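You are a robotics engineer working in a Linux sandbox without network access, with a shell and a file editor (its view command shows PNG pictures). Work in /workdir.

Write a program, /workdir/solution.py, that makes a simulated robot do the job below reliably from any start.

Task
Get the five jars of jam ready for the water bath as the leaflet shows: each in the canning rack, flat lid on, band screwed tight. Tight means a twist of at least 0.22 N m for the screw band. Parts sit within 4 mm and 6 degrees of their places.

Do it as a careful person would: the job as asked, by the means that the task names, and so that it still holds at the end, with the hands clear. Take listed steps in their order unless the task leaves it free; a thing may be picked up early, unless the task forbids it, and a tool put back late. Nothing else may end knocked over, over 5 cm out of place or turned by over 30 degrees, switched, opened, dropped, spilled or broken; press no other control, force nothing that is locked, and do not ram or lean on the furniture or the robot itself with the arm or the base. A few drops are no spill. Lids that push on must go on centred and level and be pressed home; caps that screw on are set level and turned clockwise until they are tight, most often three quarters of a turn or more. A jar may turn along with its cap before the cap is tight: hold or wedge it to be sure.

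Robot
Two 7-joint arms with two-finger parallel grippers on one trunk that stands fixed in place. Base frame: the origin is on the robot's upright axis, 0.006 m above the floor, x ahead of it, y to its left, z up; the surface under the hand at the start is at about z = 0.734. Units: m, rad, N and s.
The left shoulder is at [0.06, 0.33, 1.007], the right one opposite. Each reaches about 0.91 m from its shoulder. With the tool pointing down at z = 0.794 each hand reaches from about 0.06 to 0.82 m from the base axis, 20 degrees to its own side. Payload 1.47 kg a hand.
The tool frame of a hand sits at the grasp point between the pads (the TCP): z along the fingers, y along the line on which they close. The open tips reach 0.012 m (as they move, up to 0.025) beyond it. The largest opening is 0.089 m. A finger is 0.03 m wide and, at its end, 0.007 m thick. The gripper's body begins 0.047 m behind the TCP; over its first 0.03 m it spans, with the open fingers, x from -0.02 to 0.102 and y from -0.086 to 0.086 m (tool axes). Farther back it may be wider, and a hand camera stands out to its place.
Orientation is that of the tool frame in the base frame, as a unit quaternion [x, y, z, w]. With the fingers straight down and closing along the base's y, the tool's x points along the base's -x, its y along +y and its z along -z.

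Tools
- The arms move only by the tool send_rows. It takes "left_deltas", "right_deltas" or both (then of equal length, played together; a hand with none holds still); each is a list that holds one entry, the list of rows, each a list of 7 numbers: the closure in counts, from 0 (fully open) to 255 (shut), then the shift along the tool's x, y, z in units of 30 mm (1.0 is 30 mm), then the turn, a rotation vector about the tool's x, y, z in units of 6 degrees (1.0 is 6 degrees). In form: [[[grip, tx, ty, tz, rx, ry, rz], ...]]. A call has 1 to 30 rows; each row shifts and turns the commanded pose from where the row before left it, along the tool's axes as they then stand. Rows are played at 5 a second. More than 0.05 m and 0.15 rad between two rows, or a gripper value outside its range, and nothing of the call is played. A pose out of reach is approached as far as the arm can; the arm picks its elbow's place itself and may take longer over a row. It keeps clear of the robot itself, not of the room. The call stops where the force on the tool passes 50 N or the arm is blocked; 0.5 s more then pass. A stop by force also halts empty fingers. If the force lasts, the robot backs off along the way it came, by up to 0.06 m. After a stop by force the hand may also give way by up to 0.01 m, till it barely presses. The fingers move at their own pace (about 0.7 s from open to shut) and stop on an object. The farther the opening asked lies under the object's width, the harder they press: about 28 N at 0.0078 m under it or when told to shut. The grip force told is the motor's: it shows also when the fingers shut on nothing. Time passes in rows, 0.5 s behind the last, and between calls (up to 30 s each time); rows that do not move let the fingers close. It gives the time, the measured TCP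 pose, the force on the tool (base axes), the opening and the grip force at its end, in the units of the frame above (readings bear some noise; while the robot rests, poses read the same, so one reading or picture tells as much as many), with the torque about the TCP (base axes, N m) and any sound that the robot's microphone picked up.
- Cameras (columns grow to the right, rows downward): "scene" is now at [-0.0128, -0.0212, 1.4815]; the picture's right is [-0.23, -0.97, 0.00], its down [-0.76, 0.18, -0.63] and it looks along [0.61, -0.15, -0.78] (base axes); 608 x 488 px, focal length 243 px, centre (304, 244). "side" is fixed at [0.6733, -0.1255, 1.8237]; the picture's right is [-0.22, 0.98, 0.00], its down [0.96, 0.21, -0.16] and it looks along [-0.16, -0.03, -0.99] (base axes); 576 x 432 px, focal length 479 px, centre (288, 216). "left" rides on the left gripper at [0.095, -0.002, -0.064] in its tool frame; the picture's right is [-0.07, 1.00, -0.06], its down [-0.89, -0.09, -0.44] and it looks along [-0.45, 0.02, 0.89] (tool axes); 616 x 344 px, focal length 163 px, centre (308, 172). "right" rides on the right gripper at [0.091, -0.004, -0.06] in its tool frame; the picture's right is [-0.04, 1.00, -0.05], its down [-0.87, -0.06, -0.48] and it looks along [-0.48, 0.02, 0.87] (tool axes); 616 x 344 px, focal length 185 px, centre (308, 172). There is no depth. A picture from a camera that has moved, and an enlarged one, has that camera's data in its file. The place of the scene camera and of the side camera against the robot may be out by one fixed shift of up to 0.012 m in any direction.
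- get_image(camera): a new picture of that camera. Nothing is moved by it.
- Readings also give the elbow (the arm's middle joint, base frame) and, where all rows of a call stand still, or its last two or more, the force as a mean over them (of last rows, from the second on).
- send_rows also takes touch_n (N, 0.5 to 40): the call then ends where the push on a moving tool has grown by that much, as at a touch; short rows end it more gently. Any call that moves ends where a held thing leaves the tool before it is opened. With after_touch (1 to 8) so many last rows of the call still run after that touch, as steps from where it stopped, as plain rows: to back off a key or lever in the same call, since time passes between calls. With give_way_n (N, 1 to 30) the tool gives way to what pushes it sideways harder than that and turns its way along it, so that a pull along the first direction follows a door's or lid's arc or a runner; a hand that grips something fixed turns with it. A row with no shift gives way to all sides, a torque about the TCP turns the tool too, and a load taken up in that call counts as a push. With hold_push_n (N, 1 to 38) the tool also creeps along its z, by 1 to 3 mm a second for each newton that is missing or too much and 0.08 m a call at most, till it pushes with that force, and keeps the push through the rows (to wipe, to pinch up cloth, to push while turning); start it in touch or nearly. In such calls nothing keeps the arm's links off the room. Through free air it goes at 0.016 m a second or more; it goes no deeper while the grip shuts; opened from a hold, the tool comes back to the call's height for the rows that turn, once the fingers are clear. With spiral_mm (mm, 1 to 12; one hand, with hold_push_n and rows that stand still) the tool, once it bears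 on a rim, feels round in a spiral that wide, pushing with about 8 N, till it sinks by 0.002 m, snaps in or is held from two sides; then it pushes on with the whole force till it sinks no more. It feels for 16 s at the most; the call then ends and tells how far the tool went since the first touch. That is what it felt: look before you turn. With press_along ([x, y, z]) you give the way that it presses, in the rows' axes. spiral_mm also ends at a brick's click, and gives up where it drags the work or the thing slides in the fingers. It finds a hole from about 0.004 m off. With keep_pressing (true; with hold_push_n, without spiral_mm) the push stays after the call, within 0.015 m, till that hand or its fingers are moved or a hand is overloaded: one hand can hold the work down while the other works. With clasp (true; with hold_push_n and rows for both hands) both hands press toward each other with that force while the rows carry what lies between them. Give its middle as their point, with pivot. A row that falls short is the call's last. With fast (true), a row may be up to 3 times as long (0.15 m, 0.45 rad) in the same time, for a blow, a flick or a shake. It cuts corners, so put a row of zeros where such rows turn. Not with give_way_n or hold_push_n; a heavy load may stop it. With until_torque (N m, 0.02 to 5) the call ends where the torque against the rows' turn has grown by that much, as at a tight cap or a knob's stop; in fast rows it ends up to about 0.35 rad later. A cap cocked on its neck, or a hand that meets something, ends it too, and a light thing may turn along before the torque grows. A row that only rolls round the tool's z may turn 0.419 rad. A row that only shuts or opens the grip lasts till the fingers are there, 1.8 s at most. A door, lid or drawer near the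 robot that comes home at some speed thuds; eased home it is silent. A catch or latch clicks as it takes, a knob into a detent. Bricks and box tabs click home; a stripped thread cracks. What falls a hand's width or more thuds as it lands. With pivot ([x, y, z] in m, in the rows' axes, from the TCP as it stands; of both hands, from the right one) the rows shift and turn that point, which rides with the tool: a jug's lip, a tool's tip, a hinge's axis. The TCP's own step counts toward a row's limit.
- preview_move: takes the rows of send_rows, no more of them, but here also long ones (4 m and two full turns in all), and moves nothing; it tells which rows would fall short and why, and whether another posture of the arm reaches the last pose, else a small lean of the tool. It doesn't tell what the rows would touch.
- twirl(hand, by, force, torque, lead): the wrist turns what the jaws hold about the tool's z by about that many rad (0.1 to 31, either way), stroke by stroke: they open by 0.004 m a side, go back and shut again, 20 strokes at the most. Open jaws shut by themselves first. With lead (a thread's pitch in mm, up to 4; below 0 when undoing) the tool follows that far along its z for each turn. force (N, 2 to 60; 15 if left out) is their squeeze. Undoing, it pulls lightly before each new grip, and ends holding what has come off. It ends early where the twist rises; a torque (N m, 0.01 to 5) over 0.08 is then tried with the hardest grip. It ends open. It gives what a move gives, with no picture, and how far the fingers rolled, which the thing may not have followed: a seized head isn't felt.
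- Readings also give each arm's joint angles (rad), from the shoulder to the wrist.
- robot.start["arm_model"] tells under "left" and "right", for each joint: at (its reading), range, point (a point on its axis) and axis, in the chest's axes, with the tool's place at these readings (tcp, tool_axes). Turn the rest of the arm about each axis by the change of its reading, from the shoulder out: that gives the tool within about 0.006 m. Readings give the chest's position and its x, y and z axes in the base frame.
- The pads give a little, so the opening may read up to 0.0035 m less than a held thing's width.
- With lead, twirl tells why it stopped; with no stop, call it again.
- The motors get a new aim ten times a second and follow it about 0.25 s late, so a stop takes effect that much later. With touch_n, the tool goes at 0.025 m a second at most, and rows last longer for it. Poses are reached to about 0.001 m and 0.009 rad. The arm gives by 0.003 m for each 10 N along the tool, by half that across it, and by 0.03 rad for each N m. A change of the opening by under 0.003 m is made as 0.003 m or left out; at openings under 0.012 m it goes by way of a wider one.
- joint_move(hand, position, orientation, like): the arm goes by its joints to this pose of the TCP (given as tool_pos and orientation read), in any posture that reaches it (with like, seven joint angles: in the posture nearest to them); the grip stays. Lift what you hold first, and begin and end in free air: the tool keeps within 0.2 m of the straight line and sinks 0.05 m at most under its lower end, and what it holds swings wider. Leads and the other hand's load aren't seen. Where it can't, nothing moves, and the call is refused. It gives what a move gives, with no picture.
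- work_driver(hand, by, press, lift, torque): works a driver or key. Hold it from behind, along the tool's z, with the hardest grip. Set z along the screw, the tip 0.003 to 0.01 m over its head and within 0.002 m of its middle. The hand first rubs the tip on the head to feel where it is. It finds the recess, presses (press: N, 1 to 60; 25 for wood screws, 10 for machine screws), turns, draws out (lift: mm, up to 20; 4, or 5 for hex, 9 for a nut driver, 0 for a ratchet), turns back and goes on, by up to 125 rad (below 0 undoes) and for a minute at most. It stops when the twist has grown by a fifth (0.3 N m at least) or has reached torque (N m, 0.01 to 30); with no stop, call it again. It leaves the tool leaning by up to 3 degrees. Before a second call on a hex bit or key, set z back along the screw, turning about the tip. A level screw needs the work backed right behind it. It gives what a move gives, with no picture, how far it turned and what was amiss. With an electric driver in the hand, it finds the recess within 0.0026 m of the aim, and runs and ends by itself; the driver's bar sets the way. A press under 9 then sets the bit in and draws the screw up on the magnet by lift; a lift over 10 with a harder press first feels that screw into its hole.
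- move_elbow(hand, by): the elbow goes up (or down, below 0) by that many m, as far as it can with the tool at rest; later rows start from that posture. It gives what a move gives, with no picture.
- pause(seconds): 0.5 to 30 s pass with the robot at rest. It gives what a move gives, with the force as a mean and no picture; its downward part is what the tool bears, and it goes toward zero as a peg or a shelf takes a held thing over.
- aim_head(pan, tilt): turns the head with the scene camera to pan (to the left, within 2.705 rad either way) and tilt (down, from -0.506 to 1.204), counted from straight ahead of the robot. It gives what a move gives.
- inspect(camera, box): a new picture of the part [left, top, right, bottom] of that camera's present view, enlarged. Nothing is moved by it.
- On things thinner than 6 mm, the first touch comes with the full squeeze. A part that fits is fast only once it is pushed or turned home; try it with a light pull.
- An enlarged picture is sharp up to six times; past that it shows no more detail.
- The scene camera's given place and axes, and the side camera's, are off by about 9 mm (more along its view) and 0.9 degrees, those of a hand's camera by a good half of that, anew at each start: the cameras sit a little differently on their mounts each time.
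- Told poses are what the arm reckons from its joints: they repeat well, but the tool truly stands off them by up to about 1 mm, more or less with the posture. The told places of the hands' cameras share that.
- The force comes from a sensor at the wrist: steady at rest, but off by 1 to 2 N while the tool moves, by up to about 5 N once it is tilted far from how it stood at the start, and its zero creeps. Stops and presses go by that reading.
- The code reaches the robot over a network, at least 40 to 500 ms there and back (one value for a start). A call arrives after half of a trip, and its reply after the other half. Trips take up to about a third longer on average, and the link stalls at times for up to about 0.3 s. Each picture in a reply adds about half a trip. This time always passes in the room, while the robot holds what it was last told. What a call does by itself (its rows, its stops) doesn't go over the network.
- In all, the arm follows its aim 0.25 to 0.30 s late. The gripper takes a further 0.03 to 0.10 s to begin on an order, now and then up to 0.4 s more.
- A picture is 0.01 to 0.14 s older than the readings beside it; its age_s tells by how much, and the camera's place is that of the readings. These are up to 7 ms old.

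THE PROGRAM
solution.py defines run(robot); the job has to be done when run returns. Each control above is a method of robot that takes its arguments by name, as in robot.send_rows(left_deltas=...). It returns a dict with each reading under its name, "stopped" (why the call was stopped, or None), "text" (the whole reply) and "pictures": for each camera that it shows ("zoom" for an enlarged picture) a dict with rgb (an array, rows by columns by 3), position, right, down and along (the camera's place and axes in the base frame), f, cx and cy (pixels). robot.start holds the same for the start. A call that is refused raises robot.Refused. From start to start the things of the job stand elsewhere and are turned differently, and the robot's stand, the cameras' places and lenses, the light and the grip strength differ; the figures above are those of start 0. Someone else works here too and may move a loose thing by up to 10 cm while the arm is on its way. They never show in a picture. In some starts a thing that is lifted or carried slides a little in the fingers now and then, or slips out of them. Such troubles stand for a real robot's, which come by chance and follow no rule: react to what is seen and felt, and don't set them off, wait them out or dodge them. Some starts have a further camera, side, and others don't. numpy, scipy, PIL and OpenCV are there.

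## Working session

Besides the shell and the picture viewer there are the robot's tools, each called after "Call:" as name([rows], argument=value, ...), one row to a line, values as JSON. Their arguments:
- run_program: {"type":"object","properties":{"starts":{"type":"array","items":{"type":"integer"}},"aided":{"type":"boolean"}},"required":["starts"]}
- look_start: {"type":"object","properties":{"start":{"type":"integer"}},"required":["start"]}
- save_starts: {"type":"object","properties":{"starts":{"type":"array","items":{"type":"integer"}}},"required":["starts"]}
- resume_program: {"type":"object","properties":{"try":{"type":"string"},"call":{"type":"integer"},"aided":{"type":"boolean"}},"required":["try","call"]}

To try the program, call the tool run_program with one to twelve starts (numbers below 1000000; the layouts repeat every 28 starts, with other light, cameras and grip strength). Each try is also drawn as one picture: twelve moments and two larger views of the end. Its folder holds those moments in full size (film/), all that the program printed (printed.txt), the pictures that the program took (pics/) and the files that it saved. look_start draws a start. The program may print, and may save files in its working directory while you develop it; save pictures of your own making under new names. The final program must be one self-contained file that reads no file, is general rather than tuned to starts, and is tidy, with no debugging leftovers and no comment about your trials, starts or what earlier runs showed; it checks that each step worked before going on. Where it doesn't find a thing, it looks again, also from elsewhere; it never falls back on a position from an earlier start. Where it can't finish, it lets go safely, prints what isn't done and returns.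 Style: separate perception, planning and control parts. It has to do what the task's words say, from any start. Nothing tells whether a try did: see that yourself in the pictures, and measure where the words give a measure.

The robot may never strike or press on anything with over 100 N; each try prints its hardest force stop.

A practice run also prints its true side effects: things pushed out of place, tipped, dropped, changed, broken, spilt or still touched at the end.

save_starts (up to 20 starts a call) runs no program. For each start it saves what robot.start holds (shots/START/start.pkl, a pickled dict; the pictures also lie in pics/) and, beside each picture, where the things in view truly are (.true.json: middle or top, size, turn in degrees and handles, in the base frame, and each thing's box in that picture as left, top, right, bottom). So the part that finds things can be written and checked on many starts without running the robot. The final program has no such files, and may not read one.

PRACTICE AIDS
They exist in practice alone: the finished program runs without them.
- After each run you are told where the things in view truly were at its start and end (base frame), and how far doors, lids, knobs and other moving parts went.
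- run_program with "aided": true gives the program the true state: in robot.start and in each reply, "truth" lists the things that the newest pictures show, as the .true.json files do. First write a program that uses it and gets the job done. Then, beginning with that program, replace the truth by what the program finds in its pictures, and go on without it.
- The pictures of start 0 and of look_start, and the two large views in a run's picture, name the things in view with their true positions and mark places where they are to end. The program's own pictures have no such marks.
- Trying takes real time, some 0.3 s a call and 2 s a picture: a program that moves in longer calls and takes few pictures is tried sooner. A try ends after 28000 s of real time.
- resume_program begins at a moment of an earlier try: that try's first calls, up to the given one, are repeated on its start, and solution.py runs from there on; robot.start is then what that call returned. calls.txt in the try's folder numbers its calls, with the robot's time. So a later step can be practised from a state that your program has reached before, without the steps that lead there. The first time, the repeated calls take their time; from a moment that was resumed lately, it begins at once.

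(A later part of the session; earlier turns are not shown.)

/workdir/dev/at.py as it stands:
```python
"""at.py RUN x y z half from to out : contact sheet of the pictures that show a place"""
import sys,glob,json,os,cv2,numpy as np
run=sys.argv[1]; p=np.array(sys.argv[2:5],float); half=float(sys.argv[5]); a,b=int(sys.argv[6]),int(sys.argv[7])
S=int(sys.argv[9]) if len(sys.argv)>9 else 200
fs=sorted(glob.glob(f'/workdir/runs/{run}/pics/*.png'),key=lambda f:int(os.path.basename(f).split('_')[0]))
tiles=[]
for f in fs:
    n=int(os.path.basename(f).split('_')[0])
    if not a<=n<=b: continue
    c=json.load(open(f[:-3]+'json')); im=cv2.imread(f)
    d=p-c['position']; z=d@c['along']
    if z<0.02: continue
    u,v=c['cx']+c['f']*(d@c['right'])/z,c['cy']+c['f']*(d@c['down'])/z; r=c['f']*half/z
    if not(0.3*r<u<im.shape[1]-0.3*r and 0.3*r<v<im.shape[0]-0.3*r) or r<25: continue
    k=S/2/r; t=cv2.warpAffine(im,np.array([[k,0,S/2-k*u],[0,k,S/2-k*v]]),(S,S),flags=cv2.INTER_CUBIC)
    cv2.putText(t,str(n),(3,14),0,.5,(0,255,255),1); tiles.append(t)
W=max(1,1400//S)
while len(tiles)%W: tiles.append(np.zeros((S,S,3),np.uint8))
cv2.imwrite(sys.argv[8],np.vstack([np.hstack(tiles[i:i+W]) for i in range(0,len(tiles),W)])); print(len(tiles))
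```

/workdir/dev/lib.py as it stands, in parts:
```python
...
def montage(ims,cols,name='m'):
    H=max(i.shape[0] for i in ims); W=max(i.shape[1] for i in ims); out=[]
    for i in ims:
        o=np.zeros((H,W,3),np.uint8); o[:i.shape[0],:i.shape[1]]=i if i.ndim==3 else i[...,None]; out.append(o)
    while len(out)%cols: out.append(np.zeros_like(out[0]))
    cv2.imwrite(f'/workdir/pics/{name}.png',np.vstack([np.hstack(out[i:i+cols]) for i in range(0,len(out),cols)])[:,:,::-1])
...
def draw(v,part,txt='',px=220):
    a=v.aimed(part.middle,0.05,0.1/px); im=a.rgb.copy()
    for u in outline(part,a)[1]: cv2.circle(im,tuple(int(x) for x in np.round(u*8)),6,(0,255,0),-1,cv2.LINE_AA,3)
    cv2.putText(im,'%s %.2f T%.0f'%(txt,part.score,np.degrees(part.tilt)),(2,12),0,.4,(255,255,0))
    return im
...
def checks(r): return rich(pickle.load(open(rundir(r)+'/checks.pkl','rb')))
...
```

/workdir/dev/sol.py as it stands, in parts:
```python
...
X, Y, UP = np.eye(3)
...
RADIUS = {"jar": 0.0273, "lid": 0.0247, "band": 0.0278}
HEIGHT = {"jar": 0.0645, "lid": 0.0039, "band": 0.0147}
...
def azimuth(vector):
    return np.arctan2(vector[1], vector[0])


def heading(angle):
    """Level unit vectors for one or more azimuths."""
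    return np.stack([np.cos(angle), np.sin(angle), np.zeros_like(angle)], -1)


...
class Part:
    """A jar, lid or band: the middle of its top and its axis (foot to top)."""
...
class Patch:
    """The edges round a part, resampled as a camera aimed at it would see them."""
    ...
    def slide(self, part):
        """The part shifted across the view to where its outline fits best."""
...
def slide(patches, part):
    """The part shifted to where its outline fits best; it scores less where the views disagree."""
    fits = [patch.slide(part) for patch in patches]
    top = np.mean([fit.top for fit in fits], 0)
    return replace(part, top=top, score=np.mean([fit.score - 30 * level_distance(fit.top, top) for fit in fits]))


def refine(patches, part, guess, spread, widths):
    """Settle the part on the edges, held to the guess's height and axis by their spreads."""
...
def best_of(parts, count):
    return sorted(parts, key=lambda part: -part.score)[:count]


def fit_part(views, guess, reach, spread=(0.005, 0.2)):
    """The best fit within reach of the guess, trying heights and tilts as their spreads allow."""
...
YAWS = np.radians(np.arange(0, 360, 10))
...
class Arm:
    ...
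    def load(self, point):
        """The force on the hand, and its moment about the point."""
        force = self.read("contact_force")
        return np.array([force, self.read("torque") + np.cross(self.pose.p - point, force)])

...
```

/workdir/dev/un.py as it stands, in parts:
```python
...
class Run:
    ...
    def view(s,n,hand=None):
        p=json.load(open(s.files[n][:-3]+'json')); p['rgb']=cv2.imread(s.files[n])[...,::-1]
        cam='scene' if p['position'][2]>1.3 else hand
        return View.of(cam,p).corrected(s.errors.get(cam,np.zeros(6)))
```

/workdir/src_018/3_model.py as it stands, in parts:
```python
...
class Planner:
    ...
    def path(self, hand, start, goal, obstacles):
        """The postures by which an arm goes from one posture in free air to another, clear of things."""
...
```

View /tmp/a.png

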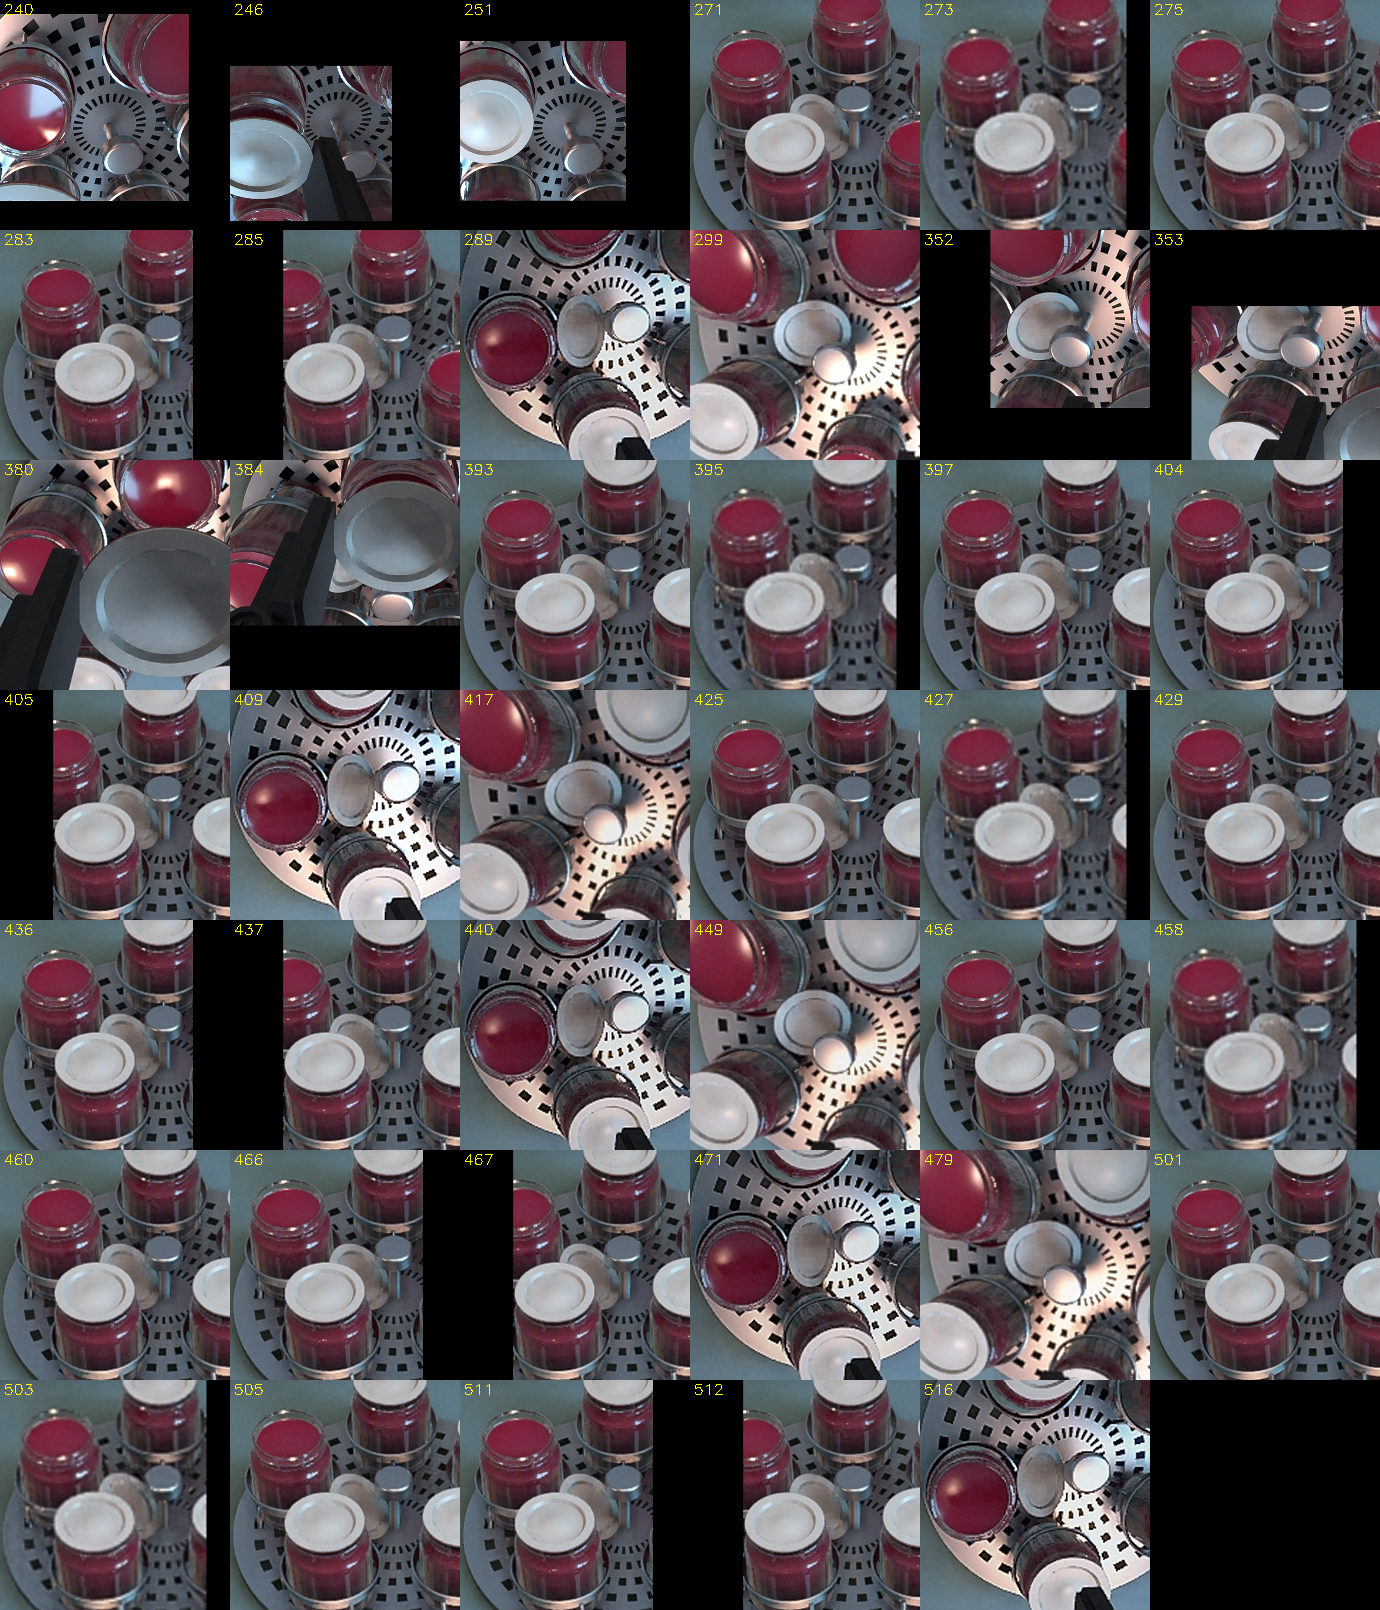

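```bash
cd /workdir && grep -H "left the tool" runs/*/trace.txt | grep "STOP" | grep "pick>\|bring>\|set_down>" | sed 's/runs.//; s/.trace.txt//' | cut -c1-105; grep -H "left the tool\|slipped" runs/036*/printed.txt | cut -c1-110; ls -d runs/0{18,21,32,34,36}_* | wc -l; python - <<'EOF'
import sys; sys.path.insert(0,'/workdir/dev')
import pickle,numpy as np
for r in ['018_start2','032_start0','034_start40']:
    try:
        C=pickle.load(open(f'/workdir/runs/{r}/checks.pkl','rb'))
        seen=[(c['n'],np.round(t['centre'],3).tolist(),t['tilt'],t['yaw']) for c in C for t in (c['truth'] or []) if t['name']=='canning jar' and t['tilt']>45]
        print(r,len(seen),seen[:1],seen[-1:])
    except Exception as e: print(r,e)
print([t for t in C[0]['truth'] if t['name']=='canning jar'][0])
EOF
python dev/at.py 036_start23 0.461 0.028 0.76 0.07 0 520 /tmp/a.png 200
```

```text
018_start2:#55 t77 l put>bring>travel>go joint_move  [0.5623, 0.0293, 0.9183] F [0.2, 0.5, 0.7] T [-0.06,
018_start8:#212 t378 l pick>rise>move 9  [0.6902, 0.3759, 0.847] F [-0.5, -0.4, 0.0] T [0.04, -0.06, 0.01
021_start14:#139 t224 r pick>rise>move 9  [0.4359, 0.1863, 0.8618] F [0.1, -0.2, 0.0] T [0.01, 0.03, 0.0]
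021_start16:#221 t359 r pick>rise>move 10  [0.5384, -0.3943, 0.8456] F [0.0, -0.3, 0.0] T [0.03, -0.04, 0
021_start6:#81 t127 l pick>rise>move 9  [0.661, 0.2204, 0.8853] F [0.0, 0.7, 0.3] T [-0.09, 0.0, -0.01] R
024_start0:#81 t133 r pick>rise>move 9  [0.6286, 0.0015, 0.87] F [0.1, -0.3, -0.4] T [0.04, 0.01, -0.01] 
032_start0:#56 t95 r pick>rise>move 9  [0.4452, -0.096, 0.8727] F [0.2, 0.4, -0.4] T [-0.05, 0.02, -0.01]
034_start40:#160 t264 l bring>travel>go joint_move  [0.5462, -0.0232, 0.905] F [0.5, -2.3, -1.3] T [0.31,
runs/036_start19/printed.txt:Trouble: stopped (right hand): the held thing left the tool; the commanded pose i
runs/036_start23/printed.txt:Trouble: stopped in row 7 (right hand): the held thing left the tool; the command
runs/036_start24/printed.txt:Trouble: stopped (left hand): the held thing left the tool; the commanded pose is
52
018_start2 0 [] []
032_start0 84 [(63, [0.501, -0.218, 0.021], 90, -73.0)] [(950, [0.501, -0.218, 0.021], 90, -73.0)]
034_start40 95 [(172, [0.909, 0.362, 0.76], 90, 52.0)] [(1596, [0.909, 0.362, 0.76], 90, 52.0)]
{'name': 'canning jar', 'centre': [0.524, 0.015, 0.774], 'size': [0.055, 0.055, 0.065], 'yaw': 85.0, 'tilt': 0, 'foot_top_z': [0.741, 0.806]}
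98
```

View /tmp/a.png

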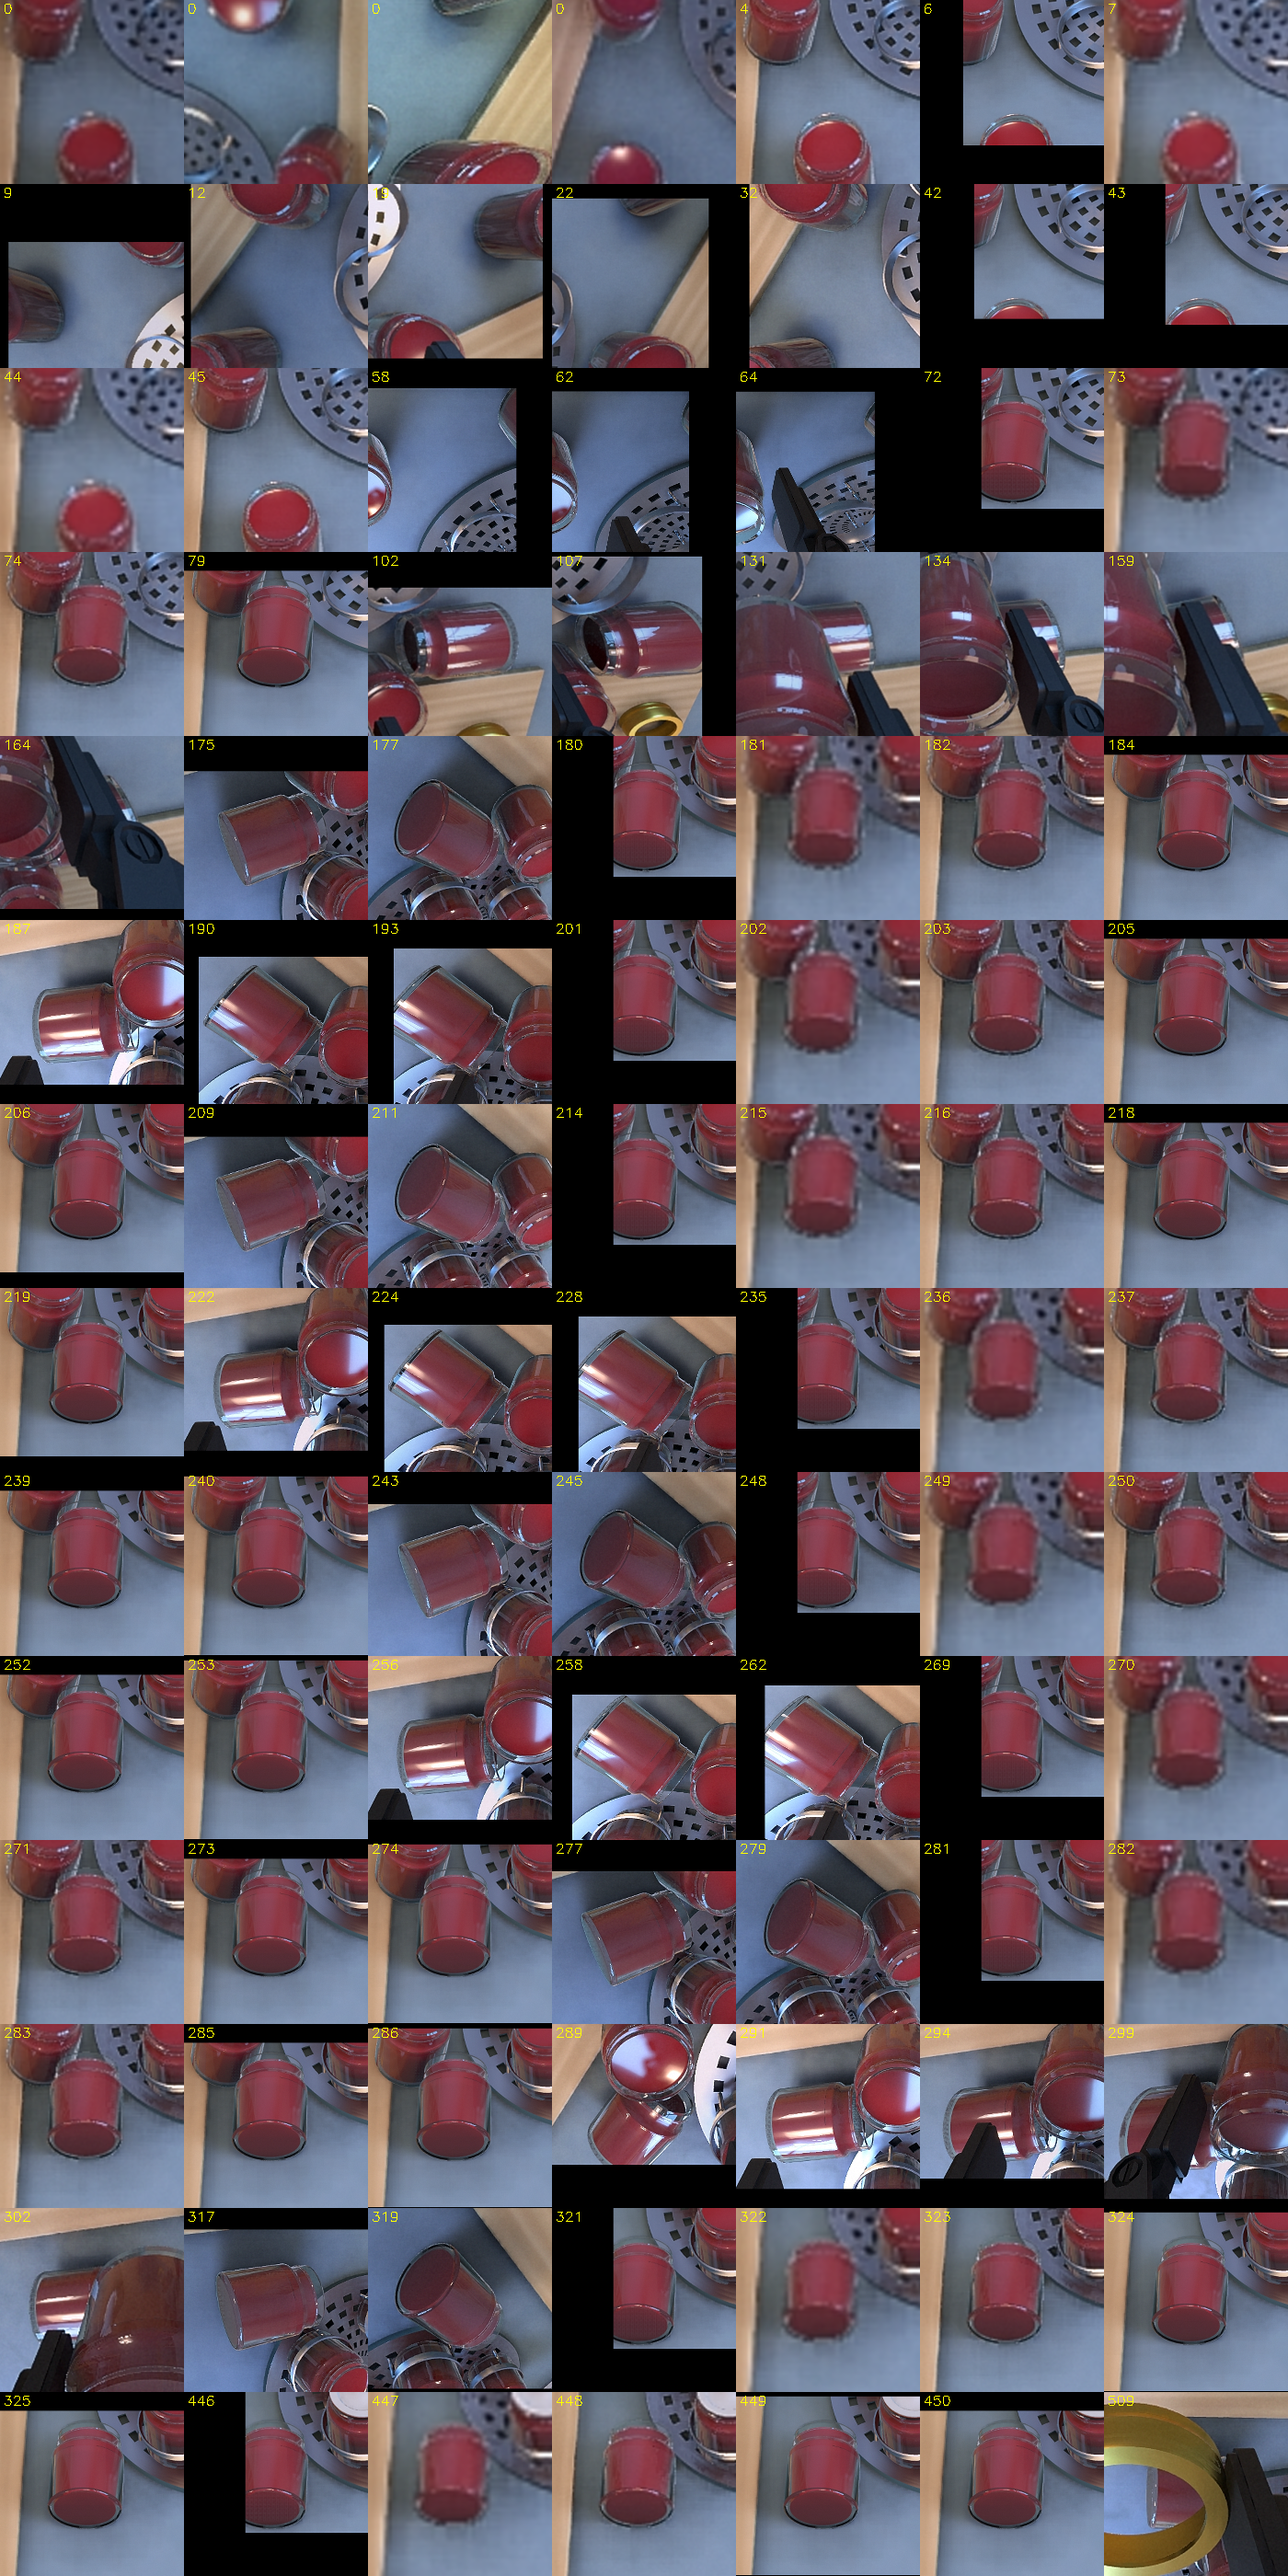

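```bash
cd /workdir && cat > /tmp/t.py <<'EOF'
import sys; sys.path.insert(0,'/workdir/dev')
import pickle,glob,numpy as np
np.set_printoptions(precision=1,suppress=True,linewidth=200)
rows={}
for d in sorted(glob.glob('/workdir/runs/03[24]_*'))+sorted(glob.glob('/workdir/runs/021_*')):
    for c in pickle.load(open(d+'/checks.pkl','rb')):
        tag='ring' if 'check_ring' in c['at'] else 'confirm' if 'confirm' in c['at'] else 'press' if 'press_and_turn' in c['at'] else 'regrip' if 'regrip' in c['at'] else None
        if not tag: continue
        p,g=c['part'][2],c['guess'][2]; dd=(p['top']-g['top'])*1000
        rows.setdefault((tag,p['kind']),[]).append([np.hypot(*dd[:2]),dd[2],np.degrees(np.arccos(min(1,p['axis'][2]))),p['score']*100,c['n'],int(d.split('/')[-1][:3])*100+int(d.split('start')[1])])
for k,r in rows.items():
    r=np.array(r); print(k,len(r)); 
    for j,n in enumerate(['aside','dz','tilt','score']): print('   ',n,np.percentile(r[:,j],[0,2,10,50,90,98,100]))
    if k[0]=='ring': print(r[(r[:,0]>2.5)|(abs(r[:,1])>4)|(r[:,2]>4.5)])
EOF
python /tmp/t.py; python dev/at.py 036_start21 0.815 0.071 0.78 0.08 150 420 /tmp/a.png 175
```

```text
('confirm', 'jar') 137
    aside [0.  0.1 0.3 0.7 1.5 2.  3. ]
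    dz [-1.2 -1.  -0.6 -0.1  0.4  0.8  1. ]
    tilt [0.  0.1 0.2 0.5 0.7 0.9 1.4]
    score [58.  61.7 65.3 70.6 76.4 78.6 81.7]
('ring', 'jar') 137
    aside [0.1 0.1 0.3 0.7 1.5 2.  2.8]
    dz [-1.9 -1.2 -0.7 -0.1  0.4  0.8  1.2]
    tilt [0.  0.1 0.2 0.5 0.9 1.3 1.4]
    score [50.5 51.4 64.2 72.  76.3 79.5 80.1]
[[   2.8    0.1    0.3   70.9  248.  2114. ]]
('confirm', 'lid') 137
    aside [0.  0.1 0.3 0.6 1.2 1.3 1.7]
    dz [-0.6 -0.5 -0.3  0.2  0.5  0.9  1.3]
    tilt [0.1 0.2 0.3 0.6 1.1 1.7 2.4]
    score [66.6 68.8 73.8 82.2 89.3 91.8 93.8]
('ring', 'lid') 137
    aside [0.1 0.1 0.2 0.7 1.3 1.5 1.6]
    dz [-1.7 -0.8 -0.4  0.1  0.7  0.9  1.9]
    tilt [0.1 0.2 0.6 1.  1.5 2.2 3.9]
    score [50.9 58.5 65.1 86.2 92.6 94.2 94.8]
[]
('regrip', 'band') 223
    aside [0.  0.1 0.2 0.5 1.1 2.1 3.6]
    dz [-1.4 -1.2 -0.6  0.   0.7  1.   1.5]
    tilt [0.  0.1 0.2 0.5 0.9 1.5 2. ]
    score [72.3 75.2 77.2 81.6 84.7 86.8 87.7]
('confirm', 'band') 215
    aside [0.2 0.4 1.  1.9 4.4 6.5 9.5]
    dz [-0.8 -0.7 -0.4 -0.   0.4  0.6  1.4]
    tilt [0.  0.1 0.2 0.5 0.9 1.2 2.1]
    score [74.9 77.4 79.4 83.4 90.7 92.2 93.1]
('press', 'band') 243
    aside [ 0.1  0.2  0.6  1.4  2.5  3.8 84.7]
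    dz [-4.4 -1.  -0.8 -0.3  0.2  0.3  0.4]
    tilt [ 0.1  0.2  0.4  0.7  1.2  1.5 12.8]
    score [64.6 70.2 72.4 78.  81.7 83.  94.8]
32
```

View /tmp/a.png

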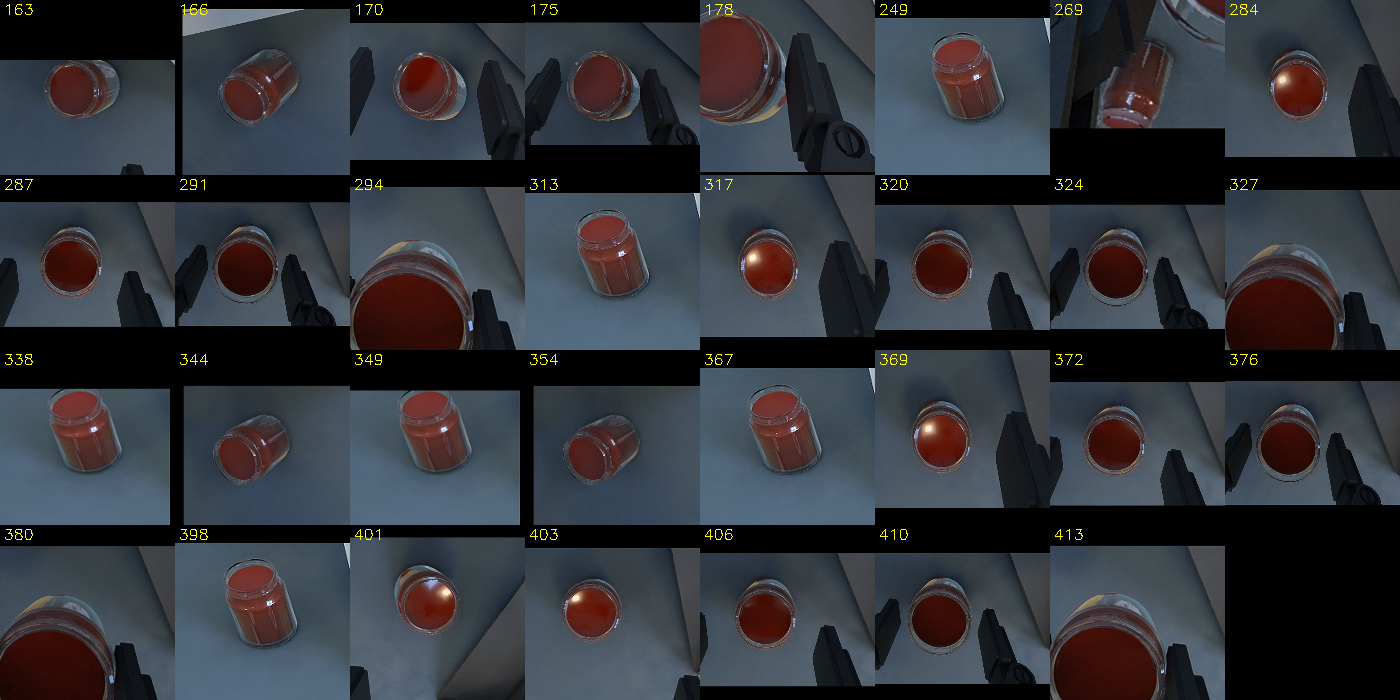

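```bash
cd /workdir
cat > /tmp/t.py <<'EOF'
import sys; sys.path.insert(0,'/workdir/dev')
from un import *
R=Run('036_start23'); s=R.rack.scale; print(R.rack.centre,s,R.rack.table)
def lying(mid,az): return Part('jar',mid+heading(az)*HEIGHT['jar']*s/2,heading(az),s)
mid=np.array([.461,.028,R.rack.table+RADIUS['jar']*s])
ims=[]
for n,h in [(74,None),(79,None),(323,None),(175,'left'),(177,'left'),(187,'right'),(190,'right'),(317,'left'),(319,'left'),(102,'right')]:
    v=R.view(n,h); fits=[]
    t=time.time()
    for az in YAWS[::2]:
        g=lying(mid,az); P=[Patch(v,g,0.0008,0.02)]; F=[Patch(v,g,0.0004,0.025)]
        fits.append(refine(F,slide(P,g),g,(0.004,0.2),[2.0,1.2]))
    print(n,'%.2fs'%(time.time()-t),np.array([int(100*f.score) for f in fits]))
    b,=best_of(fits,1); up=fit_part([v],Part('jar',mid+UP*0.037,UP,s),0.02); print('   ',(b.middle-mid)*1000,np.degrees([azimuth(b.axis),b.tilt]),'upright %.2f'%up.score)
    ims.append(draw(v,b,n,280))
montage(ims,5)
EOF
python /tmp/t.py
```

```text
[ 0.56 -0.09  0.74] 1.0119870723396358 0.7320976379073614
74 0.21s [30 20 22 15 28 26 11 16 43 45 36 18 14 39 41 18 22 30]
    [ 3.55 -3.11 -7.67] [176.4   82.07] upright 0.39
79 0.51s [27 16 12 12 20 16 10 13 20 27 17 13 14 24 17 12 12 13]
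    [ 0.69 -1.95  1.6 ] [177.63  91.38] upright 0.31
323 0.21s [30 24 19 20 28 41 15 14 41 45 21 25 23 33 43 17 19 27]
    [ 2.58  0.28 -8.69] [175.89  81.03] upright 0.44
175 0.42s [22 15 21 17 22 14 12  6 17 27 10  5  8 14 22 27 27 17]
    [-8.51 -4.75 -0.06] [176.17  87.5 ] upright 0.33
177 0.38s [23 19 25 20 29 18 16 13 25 31 15 15 18 17 13 15 14 24]
    [-4.46 -5.68  2.13] [-179.67   91.01] upright 0.31
187 0.44s [29 15 15 20 26 19 10 12 15 16  9 19 32 26 18 14 11 22]
    [ 0.02 14.62 -0.71] [-120.08   93.91] upright 0.31
190 0.49s [38 24  9 12 22 15 27 16 18 18 13 19 14 20  9 27 22 19]
    [ 3.72 -3.69 -2.35] [-3.98 89.14] upright 0.31
317 0.41s [31 13 11 15 26 18  9  8 18 27 15  2  6 13 23 25 16  9]
    [-0.59  0.36 -0.6 ] [-2.52 86.78] upright 0.28
319 0.36s [24 16  7 11 44 18 14 14 21 33 15 13 22 15 17 18 15 35]
    [-14.71  19.73   0.67] [87.67 88.45] upright 0.31
102 0.30s [37 21 23 15 14 28 24 27 18 18 16  9 15 27 22 24 15 32]
    [ 4.09 -8.27 -7.01] [-2.63 88.88] upright 0.31
```

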